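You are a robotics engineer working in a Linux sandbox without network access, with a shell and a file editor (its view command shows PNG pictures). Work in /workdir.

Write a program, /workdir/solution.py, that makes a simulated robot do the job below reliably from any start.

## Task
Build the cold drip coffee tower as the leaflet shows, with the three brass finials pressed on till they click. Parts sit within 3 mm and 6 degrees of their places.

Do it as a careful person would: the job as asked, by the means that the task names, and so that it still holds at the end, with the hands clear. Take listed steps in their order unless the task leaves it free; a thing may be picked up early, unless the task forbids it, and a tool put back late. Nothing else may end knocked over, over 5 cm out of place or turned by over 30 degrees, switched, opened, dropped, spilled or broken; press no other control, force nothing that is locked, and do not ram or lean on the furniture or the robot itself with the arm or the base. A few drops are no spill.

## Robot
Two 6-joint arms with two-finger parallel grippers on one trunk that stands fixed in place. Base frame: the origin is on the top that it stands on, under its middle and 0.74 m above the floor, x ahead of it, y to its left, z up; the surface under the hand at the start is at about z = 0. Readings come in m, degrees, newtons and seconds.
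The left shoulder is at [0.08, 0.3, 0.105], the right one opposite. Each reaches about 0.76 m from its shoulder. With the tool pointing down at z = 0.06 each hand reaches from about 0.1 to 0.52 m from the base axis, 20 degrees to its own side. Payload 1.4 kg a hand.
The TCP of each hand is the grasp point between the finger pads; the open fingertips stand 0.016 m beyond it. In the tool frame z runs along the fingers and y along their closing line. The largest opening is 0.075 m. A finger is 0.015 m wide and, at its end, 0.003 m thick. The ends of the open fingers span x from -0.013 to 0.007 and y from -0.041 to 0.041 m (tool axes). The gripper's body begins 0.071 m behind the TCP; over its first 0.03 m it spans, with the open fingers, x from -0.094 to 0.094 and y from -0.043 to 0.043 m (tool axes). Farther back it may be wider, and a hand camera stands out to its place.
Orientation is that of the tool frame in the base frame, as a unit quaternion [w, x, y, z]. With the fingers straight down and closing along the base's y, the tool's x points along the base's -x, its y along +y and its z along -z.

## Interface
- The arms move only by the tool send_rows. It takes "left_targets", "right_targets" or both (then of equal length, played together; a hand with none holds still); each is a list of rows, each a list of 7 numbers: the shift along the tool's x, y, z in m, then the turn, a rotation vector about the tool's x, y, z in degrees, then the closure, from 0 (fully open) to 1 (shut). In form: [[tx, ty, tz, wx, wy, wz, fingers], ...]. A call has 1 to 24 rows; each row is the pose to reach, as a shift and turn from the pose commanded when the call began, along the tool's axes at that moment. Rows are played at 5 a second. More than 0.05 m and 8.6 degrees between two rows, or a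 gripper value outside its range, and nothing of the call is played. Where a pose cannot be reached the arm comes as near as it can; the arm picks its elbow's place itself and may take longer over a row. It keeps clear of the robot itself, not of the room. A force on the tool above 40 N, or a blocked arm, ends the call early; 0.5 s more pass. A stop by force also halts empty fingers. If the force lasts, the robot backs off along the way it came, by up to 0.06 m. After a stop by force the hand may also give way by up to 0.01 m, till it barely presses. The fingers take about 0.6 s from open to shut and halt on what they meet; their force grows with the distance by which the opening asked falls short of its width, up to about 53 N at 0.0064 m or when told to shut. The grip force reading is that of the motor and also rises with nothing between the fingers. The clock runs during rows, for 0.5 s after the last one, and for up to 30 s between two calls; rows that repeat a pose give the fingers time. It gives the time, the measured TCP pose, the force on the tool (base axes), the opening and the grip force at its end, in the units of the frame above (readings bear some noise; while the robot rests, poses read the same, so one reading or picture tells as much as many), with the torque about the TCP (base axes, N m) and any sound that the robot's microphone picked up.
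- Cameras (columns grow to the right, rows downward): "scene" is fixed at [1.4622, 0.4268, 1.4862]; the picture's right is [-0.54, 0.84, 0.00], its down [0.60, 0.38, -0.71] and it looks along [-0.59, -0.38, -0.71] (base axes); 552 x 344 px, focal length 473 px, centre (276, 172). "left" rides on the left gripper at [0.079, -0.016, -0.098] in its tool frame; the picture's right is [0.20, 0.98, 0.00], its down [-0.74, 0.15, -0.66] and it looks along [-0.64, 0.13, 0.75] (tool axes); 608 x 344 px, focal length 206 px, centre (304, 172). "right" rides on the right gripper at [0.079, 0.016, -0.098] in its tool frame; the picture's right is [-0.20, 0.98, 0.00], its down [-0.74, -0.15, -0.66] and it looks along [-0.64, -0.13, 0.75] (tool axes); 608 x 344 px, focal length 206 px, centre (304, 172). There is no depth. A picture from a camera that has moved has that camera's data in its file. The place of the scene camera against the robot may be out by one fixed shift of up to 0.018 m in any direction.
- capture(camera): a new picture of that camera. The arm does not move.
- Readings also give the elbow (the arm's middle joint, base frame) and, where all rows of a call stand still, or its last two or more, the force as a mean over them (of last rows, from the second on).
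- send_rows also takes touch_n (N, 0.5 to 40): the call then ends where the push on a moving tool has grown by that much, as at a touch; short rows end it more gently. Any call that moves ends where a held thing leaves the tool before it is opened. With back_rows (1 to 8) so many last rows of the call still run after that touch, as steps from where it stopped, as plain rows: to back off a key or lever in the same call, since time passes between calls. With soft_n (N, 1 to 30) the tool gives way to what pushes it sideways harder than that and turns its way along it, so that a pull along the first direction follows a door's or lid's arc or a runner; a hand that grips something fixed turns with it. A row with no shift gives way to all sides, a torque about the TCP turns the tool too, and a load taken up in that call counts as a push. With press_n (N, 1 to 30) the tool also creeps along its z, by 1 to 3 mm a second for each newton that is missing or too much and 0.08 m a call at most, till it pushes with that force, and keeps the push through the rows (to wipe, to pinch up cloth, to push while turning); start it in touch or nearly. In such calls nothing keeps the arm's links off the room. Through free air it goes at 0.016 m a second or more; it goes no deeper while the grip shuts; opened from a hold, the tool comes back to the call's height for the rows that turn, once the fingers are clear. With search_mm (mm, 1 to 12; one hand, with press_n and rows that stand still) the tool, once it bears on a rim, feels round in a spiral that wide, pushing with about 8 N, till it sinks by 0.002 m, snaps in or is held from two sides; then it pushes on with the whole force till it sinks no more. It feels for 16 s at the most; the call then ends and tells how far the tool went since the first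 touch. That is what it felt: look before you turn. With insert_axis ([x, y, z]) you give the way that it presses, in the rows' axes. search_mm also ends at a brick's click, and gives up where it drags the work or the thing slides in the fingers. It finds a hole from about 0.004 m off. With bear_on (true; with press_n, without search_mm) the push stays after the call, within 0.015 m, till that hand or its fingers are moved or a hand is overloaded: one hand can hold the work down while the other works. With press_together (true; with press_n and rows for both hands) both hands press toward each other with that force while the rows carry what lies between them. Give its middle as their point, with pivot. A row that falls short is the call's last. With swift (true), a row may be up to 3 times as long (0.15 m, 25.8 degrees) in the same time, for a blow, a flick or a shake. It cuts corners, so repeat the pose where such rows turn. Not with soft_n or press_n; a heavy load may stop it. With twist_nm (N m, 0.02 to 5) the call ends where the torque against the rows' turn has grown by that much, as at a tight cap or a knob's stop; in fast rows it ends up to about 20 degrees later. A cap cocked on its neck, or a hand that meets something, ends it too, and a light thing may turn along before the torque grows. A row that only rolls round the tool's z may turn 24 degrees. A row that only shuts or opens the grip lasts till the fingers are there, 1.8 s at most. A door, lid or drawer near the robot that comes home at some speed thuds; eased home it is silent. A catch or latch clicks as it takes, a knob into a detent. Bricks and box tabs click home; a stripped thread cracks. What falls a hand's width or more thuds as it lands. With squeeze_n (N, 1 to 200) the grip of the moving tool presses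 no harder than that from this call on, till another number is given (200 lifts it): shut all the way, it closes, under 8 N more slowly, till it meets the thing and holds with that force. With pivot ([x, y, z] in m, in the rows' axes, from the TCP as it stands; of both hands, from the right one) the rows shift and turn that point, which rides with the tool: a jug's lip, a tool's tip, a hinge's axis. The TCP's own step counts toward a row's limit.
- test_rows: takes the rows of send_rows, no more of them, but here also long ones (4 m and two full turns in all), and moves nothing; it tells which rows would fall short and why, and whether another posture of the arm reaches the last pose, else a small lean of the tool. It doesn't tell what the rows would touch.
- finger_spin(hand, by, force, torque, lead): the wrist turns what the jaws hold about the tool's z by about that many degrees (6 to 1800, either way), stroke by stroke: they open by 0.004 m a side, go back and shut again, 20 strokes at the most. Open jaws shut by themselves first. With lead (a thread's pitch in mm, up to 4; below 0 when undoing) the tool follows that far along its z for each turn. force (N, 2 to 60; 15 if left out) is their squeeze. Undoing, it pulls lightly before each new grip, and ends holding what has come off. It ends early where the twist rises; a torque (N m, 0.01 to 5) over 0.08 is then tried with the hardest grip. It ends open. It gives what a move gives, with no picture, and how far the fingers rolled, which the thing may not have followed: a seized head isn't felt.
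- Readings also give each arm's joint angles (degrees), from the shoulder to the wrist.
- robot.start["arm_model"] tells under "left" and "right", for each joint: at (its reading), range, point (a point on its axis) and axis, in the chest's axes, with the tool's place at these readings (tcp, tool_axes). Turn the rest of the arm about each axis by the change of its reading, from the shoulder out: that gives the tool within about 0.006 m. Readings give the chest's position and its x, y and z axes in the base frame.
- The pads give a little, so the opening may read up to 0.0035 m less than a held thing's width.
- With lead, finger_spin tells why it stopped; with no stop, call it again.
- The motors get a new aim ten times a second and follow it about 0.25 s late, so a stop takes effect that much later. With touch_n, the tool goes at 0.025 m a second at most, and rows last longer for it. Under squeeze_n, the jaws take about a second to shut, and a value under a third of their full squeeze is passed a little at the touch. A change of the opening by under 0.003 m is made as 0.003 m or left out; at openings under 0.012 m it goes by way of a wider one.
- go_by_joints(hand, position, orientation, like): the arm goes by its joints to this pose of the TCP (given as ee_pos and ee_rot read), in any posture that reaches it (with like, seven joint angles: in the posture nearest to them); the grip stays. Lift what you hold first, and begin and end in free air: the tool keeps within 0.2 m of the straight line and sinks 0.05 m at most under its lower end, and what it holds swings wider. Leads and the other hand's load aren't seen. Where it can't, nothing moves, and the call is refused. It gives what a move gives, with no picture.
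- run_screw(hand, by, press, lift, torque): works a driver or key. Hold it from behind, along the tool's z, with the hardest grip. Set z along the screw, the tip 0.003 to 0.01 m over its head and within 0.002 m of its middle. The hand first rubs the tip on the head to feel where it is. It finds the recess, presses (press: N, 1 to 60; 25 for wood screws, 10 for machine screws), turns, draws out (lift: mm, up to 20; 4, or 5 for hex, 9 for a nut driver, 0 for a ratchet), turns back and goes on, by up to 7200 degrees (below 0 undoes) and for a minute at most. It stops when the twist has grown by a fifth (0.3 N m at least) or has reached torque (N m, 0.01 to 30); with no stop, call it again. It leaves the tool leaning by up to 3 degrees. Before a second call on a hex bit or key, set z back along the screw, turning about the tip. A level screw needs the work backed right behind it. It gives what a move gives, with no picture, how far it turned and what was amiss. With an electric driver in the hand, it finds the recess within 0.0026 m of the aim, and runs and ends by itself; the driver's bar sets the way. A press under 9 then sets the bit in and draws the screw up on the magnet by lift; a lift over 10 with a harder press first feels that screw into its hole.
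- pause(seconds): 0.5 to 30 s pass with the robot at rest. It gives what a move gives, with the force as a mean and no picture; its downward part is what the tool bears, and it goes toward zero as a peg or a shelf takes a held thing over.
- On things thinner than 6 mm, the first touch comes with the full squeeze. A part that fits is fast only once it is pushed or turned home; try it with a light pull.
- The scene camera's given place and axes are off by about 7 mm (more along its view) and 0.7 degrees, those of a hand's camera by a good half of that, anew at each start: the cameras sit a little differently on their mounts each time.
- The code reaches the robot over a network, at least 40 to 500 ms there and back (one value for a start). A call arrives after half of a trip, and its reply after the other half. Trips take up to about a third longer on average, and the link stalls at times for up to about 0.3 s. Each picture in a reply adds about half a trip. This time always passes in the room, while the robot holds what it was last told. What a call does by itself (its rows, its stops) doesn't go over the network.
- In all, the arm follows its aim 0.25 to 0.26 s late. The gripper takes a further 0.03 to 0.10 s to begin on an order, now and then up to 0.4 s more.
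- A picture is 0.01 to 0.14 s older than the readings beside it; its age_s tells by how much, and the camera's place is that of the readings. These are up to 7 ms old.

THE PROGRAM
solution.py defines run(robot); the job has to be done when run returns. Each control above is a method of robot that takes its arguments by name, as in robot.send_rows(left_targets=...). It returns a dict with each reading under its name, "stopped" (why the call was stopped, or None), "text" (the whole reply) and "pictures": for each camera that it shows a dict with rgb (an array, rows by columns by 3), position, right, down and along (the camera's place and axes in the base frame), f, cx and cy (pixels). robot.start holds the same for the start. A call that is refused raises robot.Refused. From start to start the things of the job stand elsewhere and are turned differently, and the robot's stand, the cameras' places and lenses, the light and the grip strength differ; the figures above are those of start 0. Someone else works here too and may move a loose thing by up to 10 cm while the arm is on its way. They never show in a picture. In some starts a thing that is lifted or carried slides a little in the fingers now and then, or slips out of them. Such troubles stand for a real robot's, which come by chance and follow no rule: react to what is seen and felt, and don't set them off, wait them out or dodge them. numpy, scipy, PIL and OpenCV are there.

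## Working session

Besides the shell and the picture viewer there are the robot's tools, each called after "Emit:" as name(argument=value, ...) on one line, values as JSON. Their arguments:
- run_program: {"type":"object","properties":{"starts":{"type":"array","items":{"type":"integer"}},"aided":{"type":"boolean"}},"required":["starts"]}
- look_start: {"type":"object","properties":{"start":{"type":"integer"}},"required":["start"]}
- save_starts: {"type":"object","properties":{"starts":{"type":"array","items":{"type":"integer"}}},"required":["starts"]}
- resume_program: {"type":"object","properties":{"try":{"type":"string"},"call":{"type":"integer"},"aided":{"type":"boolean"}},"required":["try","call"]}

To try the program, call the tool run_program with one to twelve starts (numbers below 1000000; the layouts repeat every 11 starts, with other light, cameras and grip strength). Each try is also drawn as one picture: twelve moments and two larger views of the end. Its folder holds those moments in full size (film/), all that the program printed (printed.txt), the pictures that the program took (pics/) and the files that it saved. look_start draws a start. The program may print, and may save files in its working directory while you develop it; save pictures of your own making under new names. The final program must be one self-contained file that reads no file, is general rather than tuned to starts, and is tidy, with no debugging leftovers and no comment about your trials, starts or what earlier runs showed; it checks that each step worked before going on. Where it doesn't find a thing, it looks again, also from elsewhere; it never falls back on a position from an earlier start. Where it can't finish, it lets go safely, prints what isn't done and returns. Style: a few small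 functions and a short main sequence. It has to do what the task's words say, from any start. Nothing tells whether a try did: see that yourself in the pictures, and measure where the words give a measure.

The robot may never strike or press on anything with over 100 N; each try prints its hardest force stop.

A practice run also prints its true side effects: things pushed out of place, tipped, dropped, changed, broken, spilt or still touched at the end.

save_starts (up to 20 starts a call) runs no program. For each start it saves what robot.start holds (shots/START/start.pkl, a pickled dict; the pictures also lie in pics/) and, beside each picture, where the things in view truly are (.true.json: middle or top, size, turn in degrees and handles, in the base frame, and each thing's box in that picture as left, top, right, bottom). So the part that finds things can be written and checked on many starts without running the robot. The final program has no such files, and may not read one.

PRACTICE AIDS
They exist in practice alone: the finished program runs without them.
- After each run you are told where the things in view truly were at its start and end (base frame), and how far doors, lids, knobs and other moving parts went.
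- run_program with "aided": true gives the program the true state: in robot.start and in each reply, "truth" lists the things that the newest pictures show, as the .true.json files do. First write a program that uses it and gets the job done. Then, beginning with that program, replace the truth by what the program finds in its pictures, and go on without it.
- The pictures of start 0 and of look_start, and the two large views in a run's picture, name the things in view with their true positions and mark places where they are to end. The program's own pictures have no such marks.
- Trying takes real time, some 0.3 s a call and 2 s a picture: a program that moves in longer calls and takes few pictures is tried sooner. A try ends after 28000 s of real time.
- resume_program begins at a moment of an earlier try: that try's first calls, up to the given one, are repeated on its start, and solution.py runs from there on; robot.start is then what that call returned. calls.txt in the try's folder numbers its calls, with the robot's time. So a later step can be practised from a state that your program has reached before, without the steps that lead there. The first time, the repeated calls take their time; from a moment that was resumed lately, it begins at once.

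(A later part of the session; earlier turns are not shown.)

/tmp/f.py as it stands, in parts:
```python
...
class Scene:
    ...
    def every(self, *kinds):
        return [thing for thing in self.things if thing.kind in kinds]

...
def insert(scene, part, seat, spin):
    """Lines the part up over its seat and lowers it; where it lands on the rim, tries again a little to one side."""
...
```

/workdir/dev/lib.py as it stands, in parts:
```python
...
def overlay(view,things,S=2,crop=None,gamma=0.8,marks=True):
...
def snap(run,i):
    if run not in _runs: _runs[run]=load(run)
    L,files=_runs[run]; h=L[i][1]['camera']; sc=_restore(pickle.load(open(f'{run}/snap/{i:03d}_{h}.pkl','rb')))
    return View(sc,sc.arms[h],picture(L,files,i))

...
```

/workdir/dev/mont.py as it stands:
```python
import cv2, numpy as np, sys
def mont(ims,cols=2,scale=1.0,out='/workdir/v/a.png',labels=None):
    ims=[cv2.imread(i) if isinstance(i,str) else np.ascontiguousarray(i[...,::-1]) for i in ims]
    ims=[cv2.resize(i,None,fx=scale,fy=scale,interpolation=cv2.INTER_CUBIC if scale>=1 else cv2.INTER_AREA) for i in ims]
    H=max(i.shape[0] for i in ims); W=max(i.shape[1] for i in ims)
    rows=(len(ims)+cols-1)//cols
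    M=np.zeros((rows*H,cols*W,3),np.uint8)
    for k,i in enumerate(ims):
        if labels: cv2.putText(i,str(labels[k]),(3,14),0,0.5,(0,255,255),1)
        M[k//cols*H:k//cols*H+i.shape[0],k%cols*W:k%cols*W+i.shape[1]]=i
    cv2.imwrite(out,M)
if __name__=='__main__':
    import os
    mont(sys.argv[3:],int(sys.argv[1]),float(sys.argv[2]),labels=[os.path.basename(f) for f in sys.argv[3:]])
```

```bash
cd /workdir; cat runs/070_start144/say.txt | cut -c1-260
```

```text
[0 0s 1r] find leaf:0.85@0.000,-0.638,0.000 L0 leaf:0.17@0.016,-0.807,0.000 L0 leaf:0.13@-0.005,-0.439,0.000 L0 leaf:0.13@-0.178,-0.547,0.000 L0
[24 61s 27r] find shel:0.95@0.185,-0.479,0.000 L0 shel:0.93@0.423,-0.518,0.000 L0 base:0.71@0.241,-0.275,0.000 L0 shel:0.47@0.227,-0.272,0.000 L0 base:0.38@0.439,-0.530,0.000 L0 base:0.36@0.182,-0.492,0.000 L0 base:0.26@0.131,-0.674,0.000 L0 shel:0.25@0.156,-0
[24 61s 34r] find rack:0.84@0.180,-0.683,0.000 L0 rack:0.45@0.120,-0.720,0.000 L0 rack:0.14@0.126,-0.617,0.000 L0
[24 61s 41r] find spre:0.86@0.186,0.011,0.000 L0 spre:0.85@0.193,0.013,0.000 L0 filt:0.85@0.336,0.003,0.000 L0 lid:0.83@0.195,0.130,0.000 L0 drip:0.83@0.429,-0.174,0.000 L0 lid:0.82@0.191,0.126,0.000 L0 lid:0.79@0.201,0.127,0.000 L0 funn:0.78@0.209,-0.101,0.00
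[24 61s 45r] find cara:0.79@0.305,-0.107,0.000 L0 glob:0.75@0.394,0.104,0.000 L0 coff:0.74@0.439,-0.000,0.000 L0 cara:0.54@0.398,0.108,0.000 L0 coff:0.48@0.298,-0.106,0.000 L0 glob:0.47@0.300,-0.105,0.000 L0 glob:0.45@0.448,0.006,0.000 L0 coff:0.44@0.389,0.105
[24 61s 45r] survey []
[24 61s 45r] STEP drip dish
[25 86s 52r] drag 1.254824746908633 [ 0.2383 -0.2777  0.    ] [ 0.0336 -0.018   0.      0.      0.     -0.4189]
[28 94s 54r] pick [0.76 0.76] [-3.7 -5.3 29.1 -5.6  1.  -3.1]
[31 96s 55r] pick [0.69 0.69] [ 0.6 -0.9  8.5  0.7 -7.1  1.2]
[33 99s 56r] closed 0.0192 [0.3 0.6 1.6 0.5 1.5 1.3]
[35 101s 57r] resting 0.0 [-0.4  0.6 -0.5 -0.3  0.4  2.2]
[37 104s 58r] resting 0.0 [-0.7 -0.1 -0.4 -0.8  0.7  3.6]
[37 104s 58r] dragging 0.12 [  -9.4  -25.8   -1.2   17.9   -2.8 -396.6] [-2.4, 1.9, -1.6] 0.0192 [-0.7 -0.1 -0.4 -0.8  0.7  3.6]
[39 106s 59r] resting 0.0 [-0.7 -0.6 -0.4 -1.9  0.3  3.1]
[39 106s 59r] dragging 0.25 [  -9.9  -21.1   -1.8   15.5  -12.1 -304.4] [-1.8, 1.3, -3.8] 0.0192 [-0.7 -0.6 -0.4 -1.9  0.3  3.1]
[41 108s 60r] resting 0.0 [-0.4 -0.5 -0.8 -2.6 -0.1  4.2]
[43 110s 61r] resting 0.0 [-0.3 -0.5 -1.  -3.5 -0.6  4.5]
[45 112s 62r] resting 0.0 [-0.3 -0.5 -1.2 -4.3 -1.2  4.4]
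[45 112s 62r] dragging 0.38 [  -9.7  -18.8   -1.5   15.1  -14.8 -261. ] [-3.6, -0.6, -2.8] 0.0192 [-0.3 -0.5 -1.2 -4.3 -1.2  4.4]
[47 115s 63r] resting 0.0 [-0.2 -0.4 -1.5 -4.8 -1.7  3.8]
[47 115s 63r] dragging 0.5 [  -8.   -13.8   -1.6    8.2  -13.1 -197.8] [-2.5, -1.4, -2.2] 0.0192 [-0.2 -0.4 -1.5 -4.8 -1.7  3.8]
[49 117s 64r] resting 0.1 [-0.3 -0.3 -1.7 -5.2 -2.3  3.5]
[49 117s 64r] dragging 0.62 [  -6.1  -10.2   -1.9    4.8  -12.2 -152.3] [-4.7, -1.2, -3.1] 0.0192 [-0.3 -0.3 -1.7 -5.2 -2.3  3.5]
[51 119s 65r] resting 0.0 [-0.  -0.7 -1.6 -5.7 -2.6  3.4]
[51 119s 65r] dragging 0.75 [ -5.1  -6.   -1.6   9.3 -10.8 -98.3] [-4.0, -0.7, -3.9] 0.0192 [-0.  -0.7 -1.6 -5.7 -2.6  3.4]
[53 122s 66r] resting 0.1 [ 0.1 -0.9 -1.7 -5.8 -3.   3.9]
[53 122s 66r] dragging 0.88 [ -3.2  -4.   -2.3   1.1  -7.6 -59.9] [-2.3, -2.2, -3.8] 0.0192 [ 0.1 -0.9 -1.7 -5.8 -3.   3.9]
[55 125s 67r] resting 0.7 [ 0.2 -0.3 -2.1 -6.  -3.5  4.3]
[57 127s 68r] resting 0.0 [ 0.2 -0.7 -2.  -6.5 -4.1  4. ]
[57 127s 68r] dragging 1.0 [ -2.3  -2.7  -1.7   7.5 -14.6 -39.5] [-6.7, -2.2, -3.9] 0.0192 [ 0.2 -0.7 -2.  -6.5 -4.1  4. ]
[61 131s 70r] dragged 0.723404255319149 [-0.0055  0.0007  0.      0.      0.      0.0506]
[61 131s 70r] choose drip dish [10.      1.1986  1.1914] [ 0.4282 -0.173   0.    ] 0
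[65 140s 73r] pick [0.86 0.86] [ 1.7 -2.5 25.7 -4.   4.7 -9. ]
[67 142s 73r] pick [0.91 0.91] [ 1.3 -1.4  9.1 -5.3  3.4 -1. ]
[71 146s 75r] closed 0.0026 [ 0.3  0.1 -0.1 -0.3 -3.6  0.1]
[73 148s 76r] lifted 0.0026 0.83 [ 0.2 -1.2 -0.7 21.2 -4.2 -8.2]
[78 159s 82r] hover [0.66 0.76 0.79 0.63] [-2.8  6.8 34.3] 1.7 sd [0.4 0.4 0.3] lag [-0.1  0.1 -0.2  0.2 -0.2  0.1]
[82 162s 84r] near [0.7  0.78 0.84 0.9 ] [-0.4 -1.   9.6] 0.9 sd [0.3 0.2 0.2] lag [-0.3  0.1 -0.1  0.1 -0.4 -0.2]
[86 165s 86r] near [0.73 0.75 0.83 0.92] [0.5 0.6 8.2] 0.2 sd [0.3 0.1 0.2] lag [-0.4 -0.2 -0.  -0.2 -0.6 -0.1]
[89 167s 88r] down [0.72 0.8  0.82 0.72] [ 0.5 -0.3  0.4] 0.5 sd [0.3 0.2 0.2] lag [-0.1 -0.1  0.4 -0.6 -0.4 -0. ]
[93 171s 90r] after [0.75 0.85 0.81 0.8 ] [-0.3 -0.5 -0.7] 1.0 sd [0.2 0.2 0.2] lag [ 0.1 -0.1 -0.3  0.  -0.2  0.3]
[93 171s 90r] STEP carafe
[94 177s 91r] choose carafe [20.      1.1965  1.1965] [ 0.3057 -0.107   0.    ] 0
[97 182s 93r] pick [0.67 0.67] [  3.9  -3.4  30.2 -11.6 -10.   -5.1]
[99 184s 94r] pick [0.68 0.68] [-1.4 -0.1 10.5  3.4  1.2 -0.3]
[102 188s 95r] closed 0.0443 [ 1.  -0.8 -1.3 -1.3 -3.2  3.3]
[104 190s 97r] lifted 0.0442 0.65 [-0.8  0.6  1.7 19.3 -4.7 -8.8]
[108 200s 104r] hover [0.6  0.74 0.97 0.69] [-3.   0.6 47. ] 0.2 sd [0.5 0.5 0.3] lag [-0.7 -0.2 -0.3 -0.1 -0.4 -0.2]
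[112 203s 107r] near [0.71 0.78 0.64 0.66] [-0.4  0.5 17. ] 0.5 sd [0.3 0.2 0.3] lag [-0.4  0.1 -0.1 -0.6 -0.4 -0.3]
[115 207s 110r] down [0.77 0.67 0.87 0.64] [-0.7  1.7 -0.4] 0.5 sd [0.3 0.3 0.3] lag [ 0.2 -0.1  0.2 -0.4  0.2  0.1]
[115 207s 110r] centre [-1.6 -1. ]
[118 209s 112r] centred [0.75 0.7  0.92 0.69] [ 0.4  0.9 -0.4] 0.4 sd [0.3 0.3 0.3] lag [-0.1 -0.2  0.2  0.  -0.1 -0.1]
[118 209s 112r] centre [-0.8  0.1]
[122 213s 115r] after [0.67 0.78 0.87 0.76] [ 0.4 -0.2 -1. ] 1.1 sd [0.3 0.3 0.3] lag [-0.1  0.  -0.1  0.1 -0.2 -0.2]
[122 213s 115r] STEP funnel
[123 219s 116r] choose funnel [20.      1.1989  1.1962] [ 0.2068 -0.098   0.    ] 0
[126 224s 118r] pick [0. 0.] [  2.7  -2.8  34.7  -9.5   3.8 -11.7]
[126 224s 118r] TROUBLE funnel the funnel is not where it was 
[138 246s 132r] find funn:0.76@0.150,-0.177,0.006 L10* funn:0.74@0.147,-0.174,0.005 L10* funn:0.74@0.143,-0.172,0.000 L0 funn:0.74@0.142,-0.172,0.006 L16* funn:0.72@0.145,-0.174,0.000 L0 funn:0.72@0.149,-0.176,0.000 L0 funn:0.72@0.140,-0.169,0.007 L17* funn:0.
[139 253s 134r] choose funnel [20.      1.0653  1.1965] [ 0.1483 -0.1782  0.0076] 19
[143 263s 137r] pick [0.32 0.32] [-12.3  -9.4  38.9   2.8  10.2  -0. ]
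[143 263s 137r] TROUBLE funnel the funnel is not where it was 
[156 290s 152r] find funn:0.92@0.148,-0.178,0.007 L19 funn:0.89@0.148,-0.176,0.007 L17* funn:0.77@0.151,-0.178,0.005 L16* funn:0.75@0.146,-0.176,0.005 L15* funn:0.74@0.147,-0.175,0.005 L16* funn:0.73@0.147,-0.169,0.007 L14* funn:0.72@0.148,-0.178,0.000 L0 funn
[157 297s 154r] choose funnel [20.      1.0597  1.1506] [ 0.1475 -0.1777  0.0075] 19
[161 306s 157r] pick [0.28 0.28] [-7.7 -8.6 39.7 -3.9  5.8  9.4]
[161 306s 157r] TROUBLE funnel the funnel is not where it was 
[174 330s 172r] find funn:0.73@0.148,-0.176,0.007 L19 funn:0.69@0.146,-0.171,0.004 L13* funn:0.66@0.148,-0.176,0.006 L19* funn:0.61@0.150,-0.171,0.000 L0 funn:0.58@0.148,-0.175,0.003 L16* funn:0.57@0.146,-0.169,0.003 L14* funn:0.56@0.141,-0.172,0.000 L0 funn:0
[175 338s 174r] choose funnel [10.      1.0056  1.1693] [ 0.1477 -0.1758  0.0075] 19
[178 344s 175r] pick [0.15 0.15] [12.6  4.7 38.5 14.6  0.1 -1.9]
[178 344s 175r] TROUBLE funnel the funnel is not where it was 
[190 369s 191r] find funn:0.92@0.147,-0.175,0.007 L19 funn:0.82@0.147,-0.176,0.009 L20* funn:0.79@0.140,-0.170,0.010 L15* funn:0.71@0.150,-0.170,0.000 L0 funn:0.68@0.146,-0.173,0.000 L0 funn:0.68@0.149,-0.164,0.007 L16* funn:0.68@0.150,-0.175,0.000 L0 funn:0.6
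[191 377s 192r] choose funnel [10.      1.0088  1.1448] [ 0.1464 -0.1752  0.0075] 19
[194 382s 194r] pick [0.16 0.16] [13.9 -0.7 40.2 13.2  5.5  9.9]
[194 382s 194r] TROUBLE funnel the funnel is not where it was 
[207 408s 209r] find funn:0.84@0.147,-0.176,0.007 L19 funn:0.78@0.148,-0.176,0.010 L21* funn:0.73@0.143,-0.169,0.009 L14* funn:0.68@0.143,-0.164,0.007 L17* funn:0.67@0.142,-0.173,0.000 L0 funn:0.65@0.145,-0.169,0.000 L0 funn:0.65@0.144,-0.176,0.000 L0 funn:0.6
[208 416s 211r] choose funnel [20.      0.9018  1.1274] [ 0.1469 -0.1754  0.0075] 19
[212 425s 214r] pick [0.25 0.25] [13.   3.  37.6  9.7 -7.1  5.5]
[212 425s 214r] TROUBLE funnel the funnel is not where it was 
[225 452s 230r] find funn:0.79@0.149,-0.176,0.007 L19 funn:0.73@0.148,-0.179,0.007 L26* funn:0.67@0.148,-0.176,0.006 L14* funn:0.65@0.151,-0.174,0.000 L0 funn:0.65@0.150,-0.172,0.000 L0 funn:0.64@0.144,-0.167,0.005 L15* funn:0.62@0.132,-0.171,0.026 L112* funn:
[226 461s 232r] choose funnel [20.      1.0226  1.1317] [ 0.1486 -0.1771  0.0075] 19
[230 471s 235r] pick [0.33 0.33] [-7.6 -9.8 40.7 -6.   0.9  1.1]
[232 473s 236r] pick [0.45 0.45] [-2.5 -3.8 15.2 -2.6  0.  -3.3]
[234 476s 236r] closed 0.0 [-0.9  0.4  1.2  7.7  1.1  5.2]
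[236 480s 237r] TROUBLE funnel the fingers have missed the funnel 
[249 505s 252r] find funn:0.77@0.145,-0.217,0.003 L17* funn:0.74@0.154,-0.216,0.005 L16* funn:0.73@0.157,-0.219,0.008 L5* funn:0.73@0.149,-0.218,0.004 L16* funn:0.70@0.156,-0.221,0.000 L0 funn:0.69@0.147,-0.215,0.004 L16* funn:0.68@0.152,-0.221,0.000 L0 funn:0
[250 514s 254r] choose funnel [0.     0.5071 1.1038] [ 0.1476 -0.2181  0.005 ] 18
[254 522s 257r] pick [0.38 0.38] [-2.  12.4 41.1 -6.5 -1.8 18.6]
[256 524s 258r] pick [0.44 0.44] [-1.5  7.8 17.   6.6  6.   5.4]
[258 527s 259r] TEXT right hand out of reach, approached as far as the arm can: row 2 (row 2: the arm would meet the robot's body; short by 0.007 m and 0.0 degrees)
[258 527s 259r] TROUBLE funnel the arm fell short 
[261 531s 260r] renewed [0.1 0.1 0.  0.  0.1 0. ]
```

View /workdir/runs/070_start144/film.png

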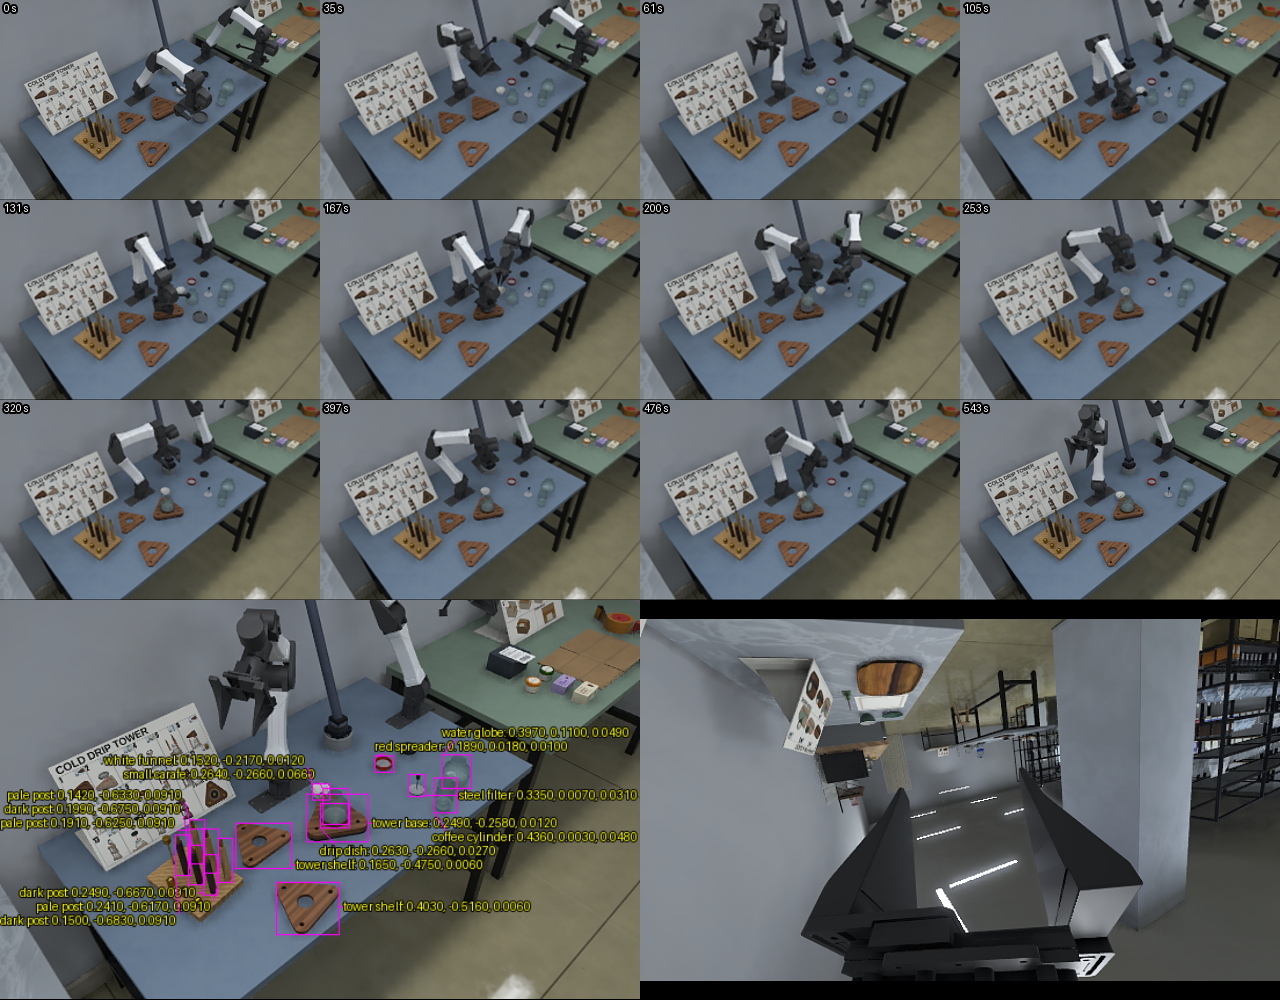

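```bash
cd /workdir; cat dev/show.py; ls runs/070_start144/snap | tr '\n' ' '; cat src/p2* | sed -n 90,174p
```

```text
import sys,glob,os
sys.path.insert(0,'/workdir/dev')
from mont import mont
run=glob.glob('/workdir/runs/'+sys.argv[1])[0]; cols=int(sys.argv[2]); sc=float(sys.argv[3])
files=[f for f in sorted(glob.glob(run+'/pics/*.png'),key=lambda f:int(os.path.basename(f).split('_')[0])) if not os.path.basename(f).startswith('000')]
caps=[int(l.split()[0]) for l in open(run+'/calls.txt') if 'capture' in l]
c0=int((__import__("re").search(r"^CALL0=(\d+)",open(run+"/solution.py").read(),8) or [0,0])[1]); caps=[c for c in caps if c>c0]; d=dict(zip(caps,files[-len(caps):] if c0 else files)); want=[]
for a in sys.argv[4:]:
    if '-' in a: lo,hi=map(int,a.split('-')); want+=[c for c in caps if lo<=c<=hi]
    else: want.append(min(caps,key=lambda c:abs(c-int(a))))
mont([d[c] for c in want],cols,sc,labels=want)
002_right.pkl 005_right.pkl 007_right.pkl 010_right.pkl 012_right.pkl 014_right.pkl 016_right.pkl 019_left.pkl 021_left.pkl 023_left.pkl 028_right.pkl 031_right.pkl 061_right.pkl 065_right.pkl 067_right.pkl 073_right.pkl 077_right.pkl 078_left.pkl 081_right.pkl 082_left.pkl 085_right.pkl 086_left.pkl 088_right.pkl 089_left.pkl 092_right.pkl 093_left.pkl 097_right.pkl 099_right.pkl 104_right.pkl 107_right.pkl 108_left.pkl 111_right.pkl 112_left.pkl 114_right.pkl 115_left.pkl 117_right.pkl 118_left.pkl 121_right.pkl 122_left.pkl 126_right.pkl 130_right.pkl 132_right.pkl 134_right.pkl 136_right.pkl 138_right.pkl 143_right.pkl 147_right.pkl 149_right.pkl 151_right.pkl 153_right.pkl 156_right.pkl 161_right.pkl 165_right.pkl 167_right.pkl 169_right.pkl 172_right.pkl 174_right.pkl 178_right.pkl 182_right.pkl 184_right.pkl 186_right.pkl 188_right.pkl 190_right.pkl 194_right.pkl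 198_right.pkl 200_right.pkl 202_right.pkl 204_right.pkl 207_right.pkl 212_right.pkl 216_right.pkl 218_right.pkl 220_right.pkl 222_right.pkl 225_right.pkl 230_right.pkl 232_right.pkl 240_right.pkl 242_right.pkl 244_right.pkl 247_right.pkl 249_right.pkl 254_right.pkl 256_right.pkl step00_24.pkl step01_93.pkl step02_122.pkl def lathe(material, *profile):
    """A turned piece from (radius, height) pairs in millimetres."""
    sides = 32 if max(radius for radius, _ in profile) > 12 else 20
    return Piece(material, np.concatenate([ring(radius, z, sides) for radius, z in profile]) * MM)


def block(material, *boxes):
    """The hull of boxes, each given as ranges of x, y and z in millimetres."""
    return Piece(material, np.array([c for box in boxes for c in itertools.product(*box)], float) * MM)


def plate(corner, middle, *layers):
    """A rounded triangle with a hole in each corner and a wide one in the middle, in layers of material and heights."""
    arcs = [hole @ turn('z', angle) @ shift(x=corner) for hole in HOLES for angle in range(-60, 61, 24)]
    pieces = [Piece(material, np.array([[*arc[:2, 3], z] for arc in arcs for z in heights]))
              for material, *heights in layers]
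    top = layers[-1][-1]
    return Shape(pieces, [Rim('walnut', 0.0058, top, *hole[:2, 3]) for hole in HOLES] + [Rim('walnut', middle, top)])


@functools.lru_cache(maxsize=None)
def jaws(opening):
    """Both fingers in the tool's frame."""
    pieces = []
    for side in (-1, 1):
        tip, neck, shoulder, root = [(x, side * (opening / 2 / MM + np.array(y)), (z,)) for x, y, z in FINGER]
        pieces += [block('hand', tip, neck), block('hand', neck, shoulder, root)]
    return Shape(pieces, spacing=0.007)


def limb(*balls):
    """The hull of balls, each given as x, y, z and radius in millimetres."""
    sphere = unit(np.array([c for c in itertools.product((-1, 0, 1), repeat=3) if any(c)], float))
    return Piece('hand', np.concatenate([np.array(ball[:3]) + ball[3] * sphere for ball in balls]) * MM)


def hinge(half_width, *discs):
    """The hull of level cylinders, each given as x, z and radius in millimetres."""
    return Piece('hand', np.concatenate([ring(radius, y, 12)[:, [0, 2, 1]] + [x, 0, z]
                                         for x, z, radius in discs for y in (-half_width, half_width)]) * MM)


FINGER = [((-4.3, 6.3), (0, 3), 16), ((-22.7, 6.1), (0, 6.3), -6.5), ((-53, 6.3), (4.3, 22.9), -47.5),
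          ((-72.2, 5), (4.5, 24.5), -54.4)]
HOLES = [turn('z', angle) @ shift(x=0.067) for angle in (0, 120, 240)]
SHAPES = {
    'base': plate(0.0277, 0.042, ('rubber', 0, 0.006), ('walnut', 0.006, 0.024)),
    'shelf': plate(0.0215, 0.0205, ('walnut', 0, 0.012)),
    'rack': Shape([block('oak', ((-99, 99), (-73, 73), (0, 22)))]),
    'leaflet': Shape([block('paper', ((-1, 0), (-208, 208), (0,)), ((-145, -144), (-208, 208), (269,))),
                      block('faint', ((-195, -5), (-204, 204), (0,)), ((-148,), (-204, 204), (262,)))], spacing=0.03),
    'drip dish': Shape([lathe('faint', (40.5, 0), (40.5, 15.5)), lathe('steel', (40.5, 15.5), (40.5, 16))]),
    'carafe': Shape([lathe('glass', (31, 0), (35, 4.5), (35, 54.7), (22.7, 77.6)),
                     lathe('glass', (22.7, 77.6), (22.9, 88))]),
    'funnel': Shape([lathe('faint', (15.5, 0), (19, 8.2)), lathe('white', (26, 8.2), (26, 24))]),
    'pale post': Shape([lathe('oak', (5, 0), (5, 14)), lathe('oak', (9, 14), (9, 139)),
                        lathe('brass', (5, 139), (5, 162), (3, 165))]),
    'coffee cylinder': Shape([lathe('glass', (19.5, 0), (19.5, 20)), lathe('glass', (28, 20), (28, 95))]),
    'filter': Shape([lathe('faint', (24.5, 0), (24.5, 4)), lathe('steel', (24.5, 4), (24.5, 4.5)),
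                     lathe('faint', (2, 4.5), (2, 48.5)), lathe('black', (6, 48.5), (6, 62))]),
    'spreader': Shape([lathe('faint', (23, 0), (24.3, 5.6)), lathe('red', (28, 5.6), (28, 19))]),
    'dark post': Shape([lathe('ebony', (9, 0), (9, 115)), lathe('brass', (5, 115), (5, 134), (3, 137))]),
    'finial': Shape([lathe('brass', (9.7, 0), (10.5, 18), (9.4, 22), (5.5, 26), (2, 27.2))]),
    'globe': Shape([lathe('glass', (19.6, 0), (19.6, 16)),
                    lathe('glass', (22, 16), (32.5, 24), (38.9, 34), (41.5, 47.7), (40, 58), (36.1, 70), (24.2, 84.7)),
                    lathe('glass', (24.2, 84.7), (24.3, 98))]),
    'lid': Shape([lathe('black', (20, 0), (21.8, 2), (21.8, 6)), lathe('black', (27, 6), (27, 17))],
                 [Rim('black', 0.004, 0.017)]),
    'needle': Shape([lathe('steel', (0.5, 0), (2.9, 7), (2.9, 104)), lathe('brass', (9.6, 104), (9.6, 119), (5, 122))]),
}
# The right arm's links, each with the number of the frame that it rides on.
LINKS = [
    (1, Shape([hinge(46, (0, 0, 36), (0, 264, 36))], spacing=0.02)),
    (2, Shape([hinge(50, (0, 0, 38), (-72, 0, 22), (-60, 20, 30)), hinge(40, (-60, 20, 32), (-60, 245, 35))],
              spacing=0.015)),
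    (3, Shape([limb((0, 0, 0, 44), (-60, 0, 74, 44)), limb((-60, 0, 74, 40), (0, 0, 74, 40))], spacing=0.02)),
    (6, Shape([block('hand', ((-92, 4), (-62, 62), (-88, -56))), limb((-44, 0, -100, 34), (-44, 0, -170, 34))],
              spacing=0.012)),
    (6, Shape([limb((87, 18, -107, 21)), limb((87, 18, -112, 9), (-15, 0, -125, 12))], spacing=0.01)),
]
POLE = Shape([lathe('hand', (52, 0), (52, 65)), lathe('hand', (24, 65), (24, 900))], spacing=0.1)
STAND = Shape([block('hand', ((22, 102), (-402, -198), (0, 8))), limb((60, -300, 0, 52), (60, -300, 100, 56))],
              spacing=0.1)
```

```bash
cd /workdir; cat src/p4*
```

```text
# ---------------------------------------------------------------- seeing

# Mean and spread of log(red / green), log(blue / green) and log(brightness), each against the table's.
COLOURS = {
    'faint': ((0, 0, 0), (0.04, 0.04, 0.35)),
    'walnut': ((0.38, -0.32, -0.3), (0.07, 0.09, 0.45)),
    'oak': ((0.33, -0.47, -0.25), (0.06, 0.09, 0.45)),
    'ebony': ((0.23, -0.21, -1.25), (0.1, 0.13, 0.4)),
    'brass': ((0.38, -1.05, -0.6), (0.13, 0.33, 0.65)),
    'red': ((0.9, -0.15, -0.5), (0.25, 0.15, 0.5)),
    'white': ((0.12, -0.15, 0.25), (0.05, 0.06, 0.3)),
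    'paper': ((0.135, -0.155, 0.45), (0.025, 0.025, 0.13)),
    'steel': ((0.10, -0.08, 0.0), (0.05, 0.06, 0.6)),
    'black': ((0.09, -0.06, -1.0), (0.07, 0.07, 0.55)),
    'rubber': ((0.04, 0.02, -1.4), (0.08, 0.08, 0.45)),
    'hand': ((0.11, -0.09, -1.1), (0.08, 0.08, 0.5)),
    'glass': ((-0.05, -0.07, -0.1), (0.06, 0.07, 0.35)),
}
MATERIALS = list(COLOURS)
SHADES, SHADE_SPREADS = np.array(list(COLOURS.values())).transpose(1, 0, 2)
GLASS, FAINT, BRASS, STEEL = map(MATERIALS.index, ('glass', 'faint', 'brass', 'steel'))


def sample(image, pixels):
    """Interpolated values of an image at any array of (column, row) places."""
    flat = pixels.reshape(-1, 2).astype(np.float32)
    grid = np.pad(flat, ((0, -len(flat) % 512 + 512), (0, 0))).reshape(-1, 512, 2)
    values = cv2.remap(image, grid, None, cv2.INTER_LINEAR, borderMode=cv2.BORDER_REPLICATE)
    return values.reshape(-1, 3)[:len(flat)].reshape(pixels.shape[:-1] + (3,))


def likeness(colour, material):
    return 1 / (1 + (np.square((colour - SHADES[material]) / SHADE_SPREADS[material]) @ np.full(3, 1 / 6)) ** 2)


def tint(colour):
    """Grows with each layer of glass in front of a colour; about 0 for the bare table."""
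    return 0.21 - np.hypot(colour[..., 0] + 0.12, colour[..., 1] + 0.17)


def support(inner, outer, material):
    """From 0 to 1, how well two colours pass for a material's edge and whatever lies beyond it."""
    step = np.square(inner - outer) @ np.array([0.06, 0.06, 0.15]) ** -2
    step = np.where(material == GLASS, np.square(np.maximum(tint(inner) - tint(outer), 0) / 0.02), step)
    facet = (material == BRASS) * np.clip((-0.55 - outer[..., 1]) / 0.2, 0, 1)  # brass on both sides
    return step / (1 + step) * np.where(material == GLASS, 1, likeness(inner, material)) * (1 - facet)


class View:
    """A picture from a hand's camera. It holds while the arms stand, or are recalled, as they were then."""

    def __init__(self, scene, arm, picture):
        self.scene, self.arm, self.belief, self.picture = scene, arm, scene.belief, picture
        self.rgb = cv2.GaussianBlur(picture['rgb'].astype(np.float32), (0, 0), 0.7)
        self.reply, self.size = scene.reply, np.array(self.rgb.shape[1::-1])
        if arm.table_colour is None:
            arm.table_colour = self.table_colour()
        logs = np.log((self.rgb + 8) / (arm.table_colour + 8)).astype(np.float32)
        self.colour = np.dstack([logs[..., 0] - logs[..., 1], logs[..., 2] - logs[..., 1], logs.mean(-1)])

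    def recall(self):
        self.scene.stand_as(self.reply)
        return self

    def table_colour(self):
        pixels, depth = self.project(np.mgrid[0.1:0.5:0.01, -0.6:0.4:0.01, 0:1].reshape(3, -1).T)
        rgb = sample(self.rgb, pixels[self.within(pixels, depth)])
        return np.median(rgb[(rgb[:, 2] > 1.08 * rgb[:, 0]) & (rgb[:, 2] > 70)], axis=0)

    @property
    def lens(self):
        zoom, *off = self.belief.mean[self.arm.lens]
        return self.picture['f'] * (1 + zoom), np.array([self.picture['cx'], self.picture['cy']]) - 0.5 + off

    def project(self, points):
        focal, centre = self.lens
        local = carry(inv(self.arm.camera.pose), points)
        return centre + focal * local[..., :2] / np.maximum(local[..., 2:], 1e-3), local[..., 2]

    def within(self, pixels, depth, border=4):
        inside = abs(pixels - (self.size - 1) / 2) < (self.size - 1) / 2 - border
        return (depth > 0.02) & inside[..., 0] & inside[..., 1]

    def hits(self, pixels, solids):
        """For each piece that some pixel's ray meets: its owner, the piece and the distances."""
        (focal, centre), camera = self.lens, self.arm.camera.pose
        rays = unit(np.c_[(pixels - centre) / focal, np.ones(len(pixels))])
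        for owner, shape, pose in solids:
            seen_from = inv(pose) @ camera
            eye, local = seen_from[:3, 3], rays @ seen_from[:3, :3].T
            if (local @ (shape.middle - eye)).max() ** 2 > norm(shape.middle - eye) ** 2 - shape.radius ** 2:
                for piece in shape.pieces:
                    yield owner, piece, piece.entry(eye, local)

    def contour(self, thing, spacing=3.5):
        """Points on the thing's visible outline: place, pixel, outward normal, material, room inside."""
        pose, camera, focal = thing.pose, self.arm.camera.pose, self.lens[0]
        eye, found = (inv(pose) @ camera)[:3, 3], []
        for number, part in enumerate(thing.shape.pieces + thing.shape.rims):
            start, end, inside = part.outline(eye)
            lengths = focal * norm(unit(start - eye) - unit(end - eye), axis=1)
            places = np.arange(spacing / 2, lengths.sum(), spacing)
            edge = np.searchsorted(lengths.cumsum(), places)
            points = end[edge] + (start - end)[edge] * ((lengths.cumsum()[edge] - places) / lengths[edge])[:, None]
            normals = np.cross(start - eye, end - eye)[edge]
            normals *= np.sign((normals * (eye - inside[edge])).sum(1, keepdims=True))
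            found.append(np.c_[points, normals, np.tile([MATERIALS.index(part.material), part.thickness, number],
                                                        (len(edge), 1))])
        found = np.concatenate(found)
        points = carry(pose, found[:, :3])
        pixels, depth = self.project(points)
        normals = unit((found[:, 3:6] @ pose[:3, :3].T @ camera[:3, :3])[:, :2])
        material, room = found[:, 6].astype(int), found[:, 7] * focal / np.maximum(depth, 0.02) / 2
        keep = self.within(pixels, depth) & (material != FAINT)
        if keep.any():
            keep[keep] = self.unhidden(thing, found[keep, 8], material[keep], pixels[keep], normals[keep],
                                       norm(points[keep] - camera[:3, 3], axis=1))
        return points[keep], pixels[keep], normals[keep], material[keep], room[keep]

    def unhidden(self, thing, number, material, pixels, normals, distance):
        """Leaves out what is covered, and edges that have their own material beyond them."""
        probes = np.concatenate([pixels + step * normals for step in (0, -3, 3)])
        keep, on_rim = np.ones(len(pixels), bool), number >= len(thing.shape.pieces)
        for owner, piece, depth in self.hits(probes, self.scene.solids()):
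            at, inside, beyond = depth.reshape(3, -1)
            own = owner is thing and number == thing.shape.pieces.index(piece)
            blends = (material == MATERIALS.index(piece.material)) & ~on_rim & np.isfinite(beyond)
            covers = (at < distance - 0.0007) | (np.minimum(inside, beyond) < distance - 0.012)
            keep &= own | ~(blends | covers & (piece.material != 'glass' or (material == GLASS) & (owner is not thing)))
        return keep

    def unknowns(self, thing):
        """Independent ways, one standard deviation each, in which the belief may be wrong about this sight."""
        relative = adjoint(inv(thing.anchor)) @ (thing.jacobian - self.arm.camera.jacobian)
        effect = np.r_[relative * np.r_[1, 1, 1, 0.1, 0.1, 0.1][:, None],
                       np.eye(len(self.belief.mean))[self.arm.lens] * MM]
        variance, axes = np.linalg.eigh(effect @ self.belief.cov @ effect.T)
        keep = variance > 1e-13
        return self.belief.cov @ effect.T @ axes[:, keep] / np.sqrt(variance[keep])

    def motion(self, thing, points, ways):
        """How far each point's pixel moves for each of the ways."""
        camera, focal = self.arm.camera.pose, self.lens[0]
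        twists = adjoint(inv(camera)) @ (thing.jacobian - self.arm.camera.jacobian) @ ways
        local = carry(inv(camera), points)
        speed = twists[:3] + np.cross(twists[3:].T, local[:, None]).transpose(0, 2, 1)
        slope, lens = (local[:, :2] / local[:, 2:])[..., None], ways[self.arm.lens]
        return focal * ((speed[:, :2] - slope * speed[:, 2:]) / local[:, 2:, None] + slope * lens[0]) + lens[1:]

    def backing(self, pixels, normals, material, room, reach):
        inner = sample(self.colour, pixels - np.clip(room, 0.5, reach)[:, None] * normals)
        return support(inner, sample(self.colour, pixels + reach * normals), material)

    def rough_fit(self, thing, ways):
        """Searches the ways by random trials of shrinking spread for the best backed outline."""
        points, pixels, normals, material, room = self.contour(thing)
        pick = RANDOM.permutation(len(points))[:110]
        motion = self.motion(thing, points[pick], ways)
        variance, axes = np.linalg.eigh(np.einsum('nik,nil->kl', motion, motion) / len(pick))
        scale, axes = np.sqrt(variance[variance > 0.4]), axes[:, variance > 0.4]
        if not len(scale):
            return np.zeros(ways.shape[1])
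        count = int(np.clip(60 * np.prod(1 + scale / 2), 150, 5000))
        trials = RANDOM.normal(size=(count, len(scale))) * RANDOM.uniform(0.5, 1.7, (count, 1))
        for reach in [np.clip(scale.max() * share, 2, 6) for share in (0.5, 0.35, 0.2)] + [2, 1.5]:
            moved = pixels[pick] + (motion @ axes @ trials.T).transpose(2, 0, 1)
            backing = self.backing(moved, normals[pick], material[pick], room[pick], reach).mean(1)
            best = trials[np.argsort(np.square(trials).sum(1) / 2 - backing * min(len(points), 150) * 0.7)[:25]]
            jitter = RANDOM.normal(size=(300, len(scale))) * np.minimum(reach * 0.35 / scale, 0.5)
            trials = np.r_[best, np.tile(best, (12, 1)) + jitter]
        return axes @ best[0]

    def edges(self, pixels, normals, material, room, reach):
        """Offset of the likeliest edge along each normal, to a fraction of a pixel, and its backing."""
        steps = np.arange(-reach, reach + 0.01, 0.5)
        line = pixels + steps[:, None, None] * normals
        backing = self.backing(line, normals, material, room, 2)
        contrast = (sample(self.rgb, line - np.clip(room, 0.5, 2)[:, None] * normals)
                    - sample(self.rgb, line + 2 * normals))
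        slope = ((sample(self.rgb, line - normals / 2) - sample(self.rgb, line + normals / 2)) * unit(contrast)).sum(-1)
        best = (backing * np.sqrt(np.maximum(slope, 0)) * np.exp(-0.3 * (steps[:, None] / reach) ** 2)).argmax(0)
        each, near = np.arange(len(best)), np.arange(-1.5, 1.51, 0.25)
        line = pixels + (steps[best] + near[:, None])[..., None] * normals
        slope = ((sample(self.rgb, line - normals / 2) - sample(self.rgb, line + normals / 2))
                 * contrast[best, each]).sum(-1)
        slope = np.maximum(slope - 0.5 * slope.max(0), 0) + 1e-9
        return steps[best] + near @ slope / slope.sum(0), backing[best, each]

    def fit(self, thing, need=0.45):
        """Fits the thing's outline and returns the share of it that was found, or NaN if it is out of sight.

        A far-fetched fit counts for less. The belief takes the result only if the share is as high as needed.
        """
        if len(self.contour(thing)[0]) < 5:
            return np.nan
        belief, prior, ways = self.belief, self.belief.mean.copy(), self.unknowns(thing)
        state, share = np.r_[self.rough_fit(thing, ways), 0], 0.0
        for reach, width in ((3, 1.2), (2, 0.7), (1.5, 0.5)):
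            belief.mean = prior + ways @ state[:-1]
            points, pixels, normals, material, room = self.contour(thing)
            if len(points) < 4:
                share = 0.0
                break
            offset, backing = self.edges(pixels, normals, material, room, reach)
            rows = np.c_[np.einsum('ni,nik->nk', normals, self.motion(thing, points, ways)), np.full(len(points), 0.25)]
            wanted = offset + rows[:, :-1] @ state[:-1]
            for _ in range(4):
                miss = wanted - rows @ state
                weight = backing ** 2 / (1 + (miss / width) ** 2) / (0.35 ** 2 * (1 + len(points) / 30))
                certainty = np.eye(len(state)) + rows.T @ (rows * weight[:, None])
                state = np.linalg.solve(certainty, rows.T @ (weight * wanted))
            found = (abs(wanted - rows @ state) < 0.8) & (backing > 0.35)
            share = np.average(found, weights=1 - 0.7 * (material == STEEL)) * min(len(found) / 10, 1)
            share /= max(state[:-1] @ state[:-1] / 22, 1)
        belief.mean = prior
        if share >= need:
            belief.mean = prior + ways @ state[:-1]
            belief.cov -= ways @ (np.eye(len(state)) - inv(certainty))[:-1, :-1] @ ways.T
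        return share
```

```bash
cd /workdir; cat > /tmp/o1.py <<'E'
import sys; sys.path.insert(0,'/workdir/dev')
from lib import *
run='runs/070_start144'
ims=[]
for c in (126,130,138,143,156,161,178,230,232):
    v=snap(run,c); sc=v.scene
    f=sc.every('funnel')[0]
    ims.append(overlay(v,[f] if f.parent else [],S=1))
rows=[np.hstack(ims[i:i+3]) for i in (0,3,6)]
cv2.imwrite('v/a.png',np.vstack(rows)[...,::-1])
E
OMP_NUM_THREADS=1 python3 /tmp/o1.py
```

```text
(no output)
```

View /workdir/v/a.png

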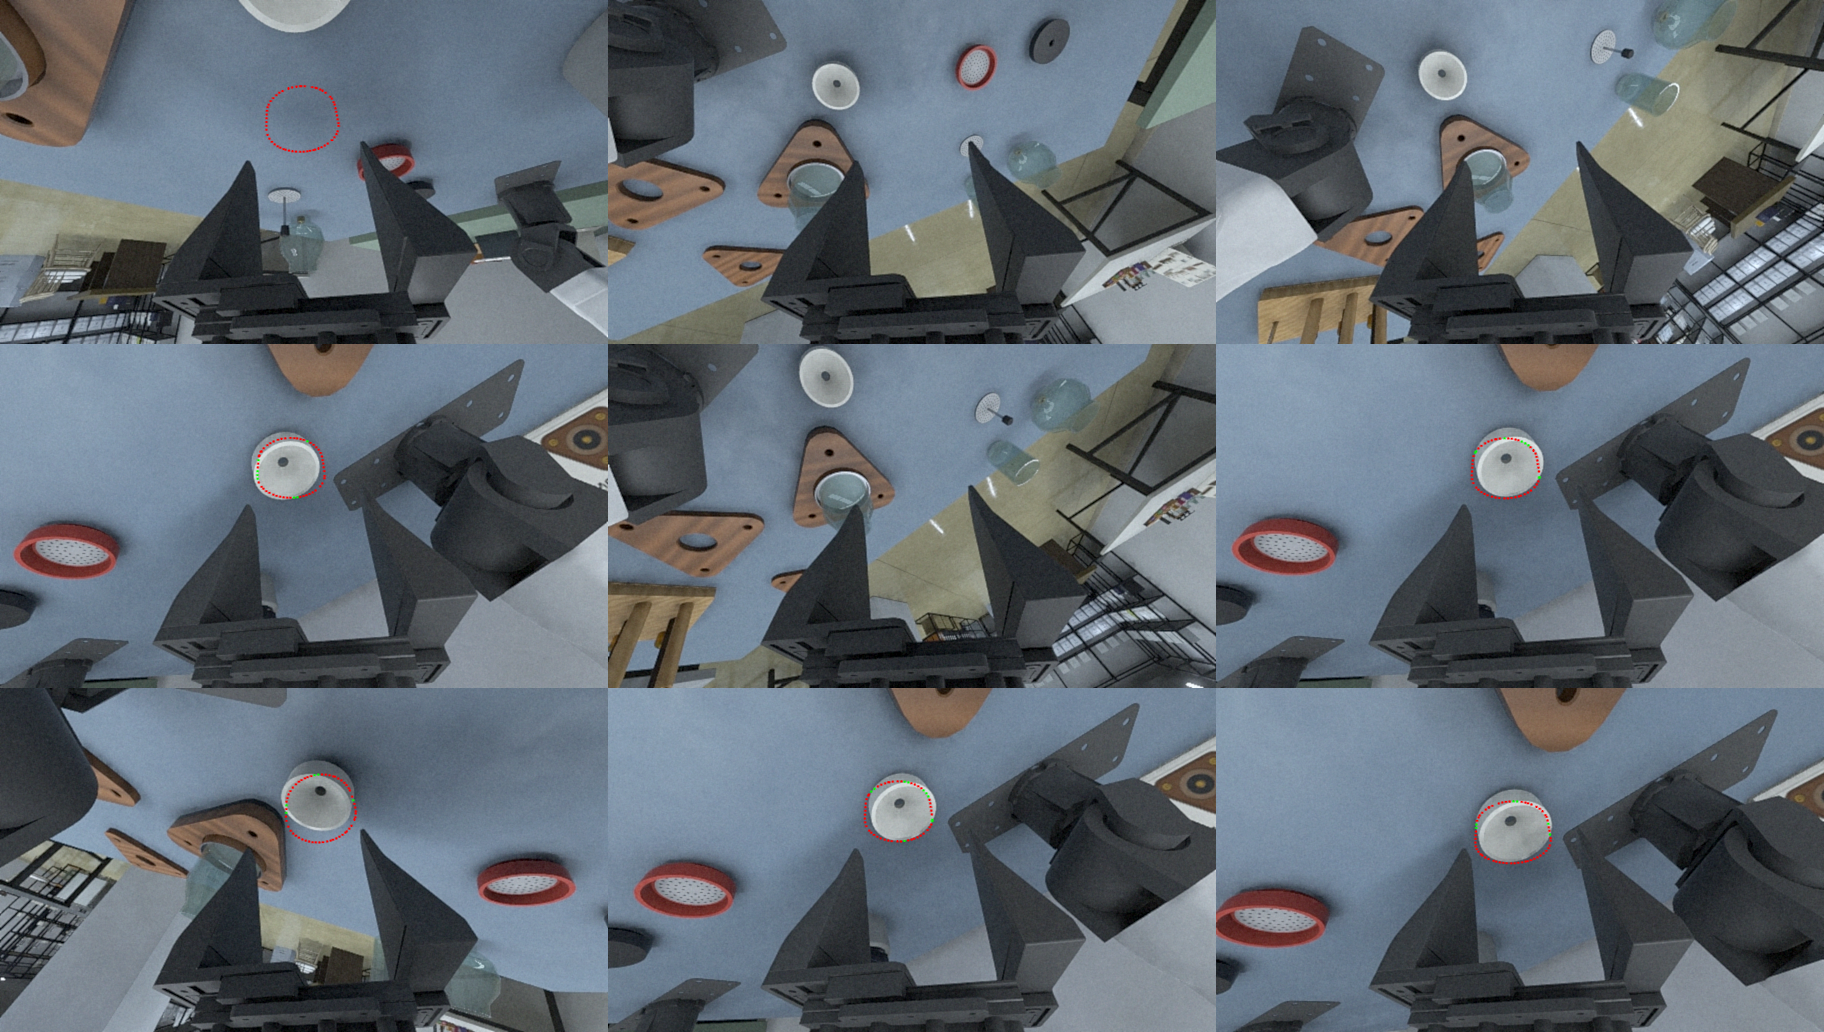

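```bash
cd /workdir; cat dev/refind.py; echo ------; cat dev/refind2.py; echo -----; sed -n 1,90p src/p2*; ls runs/*/say.txt | wc -l; grep -l "find .*\*" runs/0[4-7]*/say.txt | wc -l
```

```text
"""python3 dev/refind.py run call... : replays the search that ends at each call"""
exec(open('/workdir/dev/lib.py').read())
def say(*a): print(*a)
def replay(run,call,draw=False):
    L,files=load(run); caps=[call]
    t=open(run+'/say.txt').read(); import re
    first=max(int(c) for c,tag in re.findall(r'\[(\d+) \d+s \d+r\] (\S+)',t) if int(c)<call)
    caps=[i for i in files if first<i<=call]
    sc=_restore(pickle.load(open(glob.glob(f'{run}/snap/{call:03d}_*.pkl')[0],'rb'))); views=[]
    for i in caps:
        j=max(k for k in range(i) if 'right_joint angles' in L[k][2])
        for a in sc.arms.values(): a.read(L[j][2])
        views.append(View(sc,sc.arms[L[i][1]['camera']],picture(L,files,i)))
    thing=[t for t in sc.things if not t.parent][0]
    spot=carry(thing.hints[0],thing.shape.middle[None])[0]*[1,1,0]; t0=time.time()
    find_fallen(sc,views,thing,spot[:2]-0.2,spot[:2]+0.2)
    print(run,call,thing.kind,thing.known,thing.pose[:3,3],round(lean(thing.pose)),round(time.time()-t0),'s; truth',[(P[:3,3].round(3),t.get('tilt')) for i in caps for t in tlist(L[i][2]) for k,P in [truth_pose(t)] if k==thing.kind and norm(P[:2,3]-thing.pose[:2,3])<0.1][:1])
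    if draw: mont([overlay(v.recall(),[thing],1) for v in views],2,1)
if __name__=='__main__':
    for c in sys.argv[2:]: replay('runs/'+sys.argv[1],int(c),True)
------
"""python3 dev/refind2.py run call x y z: weighs one upright pose, view by view"""
exec(open('/workdir/dev/lib.py').read())
import re
def say(*a): print(*a)
def setup(run,call):
    L,files=load(run); t=open(run+'/say.txt').read()
    first=max(int(c) for c,tag in re.findall(r'\[(\d+) \d+s \d+r\] (\S+)',t) if int(c)<call)
    caps=[i for i in files if first<i<=call]
    sc=_restore(pickle.load(open(glob.glob(f'{run}/snap/{call:03d}_*.pkl')[0],'rb'))); views=[]
    for i in caps:
        j=max(k for k in range(i) if 'right_joint angles' in L[k][2])
        for a in sc.arms.values(): a.read(L[j][2])
        views.append(View(sc,sc.arms[L[i][1]['camera']],picture(L,files,i)))
    return sc,views,[t for t in sc.things if not t.parent][0]
if __name__=='__main__':
    sc,views,thing=setup('runs/'+sys.argv[1],int(sys.argv[2])); pose=shift(*map(float,sys.argv[3:6])); ims=[]
    rack,=sc.every('rack')
    thing.put(sc.belief,pose,spread(5,0,0,0))
    for v in views:
        v.recall(); a=overlay(v,[thing,rack],1); m=sc.belief.mean.copy()
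        with sc.belief.trial(): r=v.fit(rack)
        print(len(v.contour(thing)[0]),round(v.fit(thing,0.4),2),'rack',round(r,2),thing.pose[:3,3]); ims+=[a,overlay(v,[thing],1)]
    mont([i[:250,100:500] for i in ims],4,1)
-----
# ---------------------------------------------------------------- shapes

class Piece:
    """A convex solid of one material."""

    def __init__(self, material, points):
        hull = ConvexHull(points)
        self.material, self.facets, self.corners = material, hull.equations, points[hull.vertices]
        self.planes = self.facets[np.unique(self.facets.round(6), axis=0, return_index=True)[1]]
        self.triangles = points[hull.simplices]
        self.middle = (points.min(0) + points.max(0)) / 2
        self.radius = norm(points - self.middle, axis=1).max()
        self.thickness = max((-(self.corners @ self.planes[:, :3].T + self.planes[:, 3]).min(0)).min(), 0.002)
        facet, corner = np.nonzero(hull.neighbors > np.arange(len(self.facets))[:, None])
        self.sides = np.stack([facet, hull.neighbors[facet, corner]])
        self.ends = np.stack([points[hull.simplices[facet, (corner + k) % 3]] for k in (1, 2)])

    def outline(self, eye):
        """Ends of the edges that bound the piece as seen from the eye, and a point inside each."""
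        facing = self.facets @ np.r_[eye, 1] > 0
        start, end = self.ends[:, facing[self.sides[0]] != facing[self.sides[1]]]
        return start, end, self.corners.mean(0) + 0 * start

    def entry(self, eye, rays):
        """How far along each unit ray the piece is met; infinity where it is missed."""
        depth = np.full(len(rays), np.inf)
        along = rays @ (self.middle - eye)
        near = (along > -self.radius) & (norm(self.middle - eye) ** 2 - along ** 2 < self.radius ** 2)
        if near.any():
            rate = rays[near] @ self.planes[:, :3].T + 1e-12
            cut = -(self.planes @ np.r_[eye, 1]) / rate
            enter, leave = np.where(rate < 0, cut, 0).max(1), np.where(rate > 0, cut, np.inf).min(1)
            depth[near] = np.where((0 < enter) & (enter < leave), enter, np.inf)
        return depth

    def scatter(self, count):
        return (RANDOM.dirichlet(np.ones(3), (len(self.triangles), count // len(self.triangles) + 1))
                @ self.triangles).reshape(-1, 3)

    def distance(self, points):
        """Never more than the distance of each point from the piece; below zero inside."""
        return (points @ self.planes[:, :3].T + self.planes[:, 3]).max(-1)


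class Rim:
    """The edge of a round hole in a top face, with the material outside it."""

    def __init__(self, material, radius, z, x=0.0, y=0.0, thickness=0.006):
        self.material, self.thickness, self.middle = material, thickness, np.array([x, y, z])
        self.corners = ring(radius, z) + [x, y, 0]

    def outline(self, eye):
        start = self.corners if unit(eye - self.middle)[2] > 0.25 else self.corners[:0]
        return start, np.roll(start, 1, 0), 2 * start - self.middle


class Shape:
    """Convex pieces, the rims of their holes, and dots all over their surface."""

    def __init__(self, pieces, rims=(), spacing=0.008):
        self.pieces, self.rims = pieces, list(rims)
        self.corners = np.concatenate([piece.corners for piece in pieces])
        self.low, self.high = self.corners.min(0), self.corners.max(0)
        self.middle = (self.low + self.high) / 2
        self.radius = norm(self.corners - self.middle, axis=1).max()
        shares = np.linspace(0, 1, 30)[:, None, None]
        dots = [self.corners] + [(piece.ends[0] + shares * (piece.ends[1] - piece.ends[0])).reshape(-1, 3)
                                 for piece in pieces]
        dots = np.concatenate(dots + [piece.scatter(3000) for piece in pieces])
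        self.dots = dots[np.unique((dots - self.low) // spacing, axis=0, return_index=True)[1]]

    def box_distance(self, points):
        return norm(np.maximum(abs(points - self.middle) - (self.high - self.low) / 2, 0), axis=-1)

    def distance(self, points, reach=0.03):
        """Never more than the distance of each point from the shape; rough beyond the reach, below zero inside."""
        distance = self.box_distance(points)
        near = distance < reach
        if near.any():
            exact = np.min([piece.distance(points[near]) for piece in self.pieces], axis=0)
            distance[near] = np.where(distance[near] > 0, np.maximum(exact, distance[near]), exact)
        return distance


def ring(radius, z, sides=32):
    angles = np.arange(sides) * 2 * np.pi / sides
    return np.c_[radius * np.cos(angles), radius * np.sin(angles), np.full(sides, z)]


def lathe(material, *profile):
122
14
```

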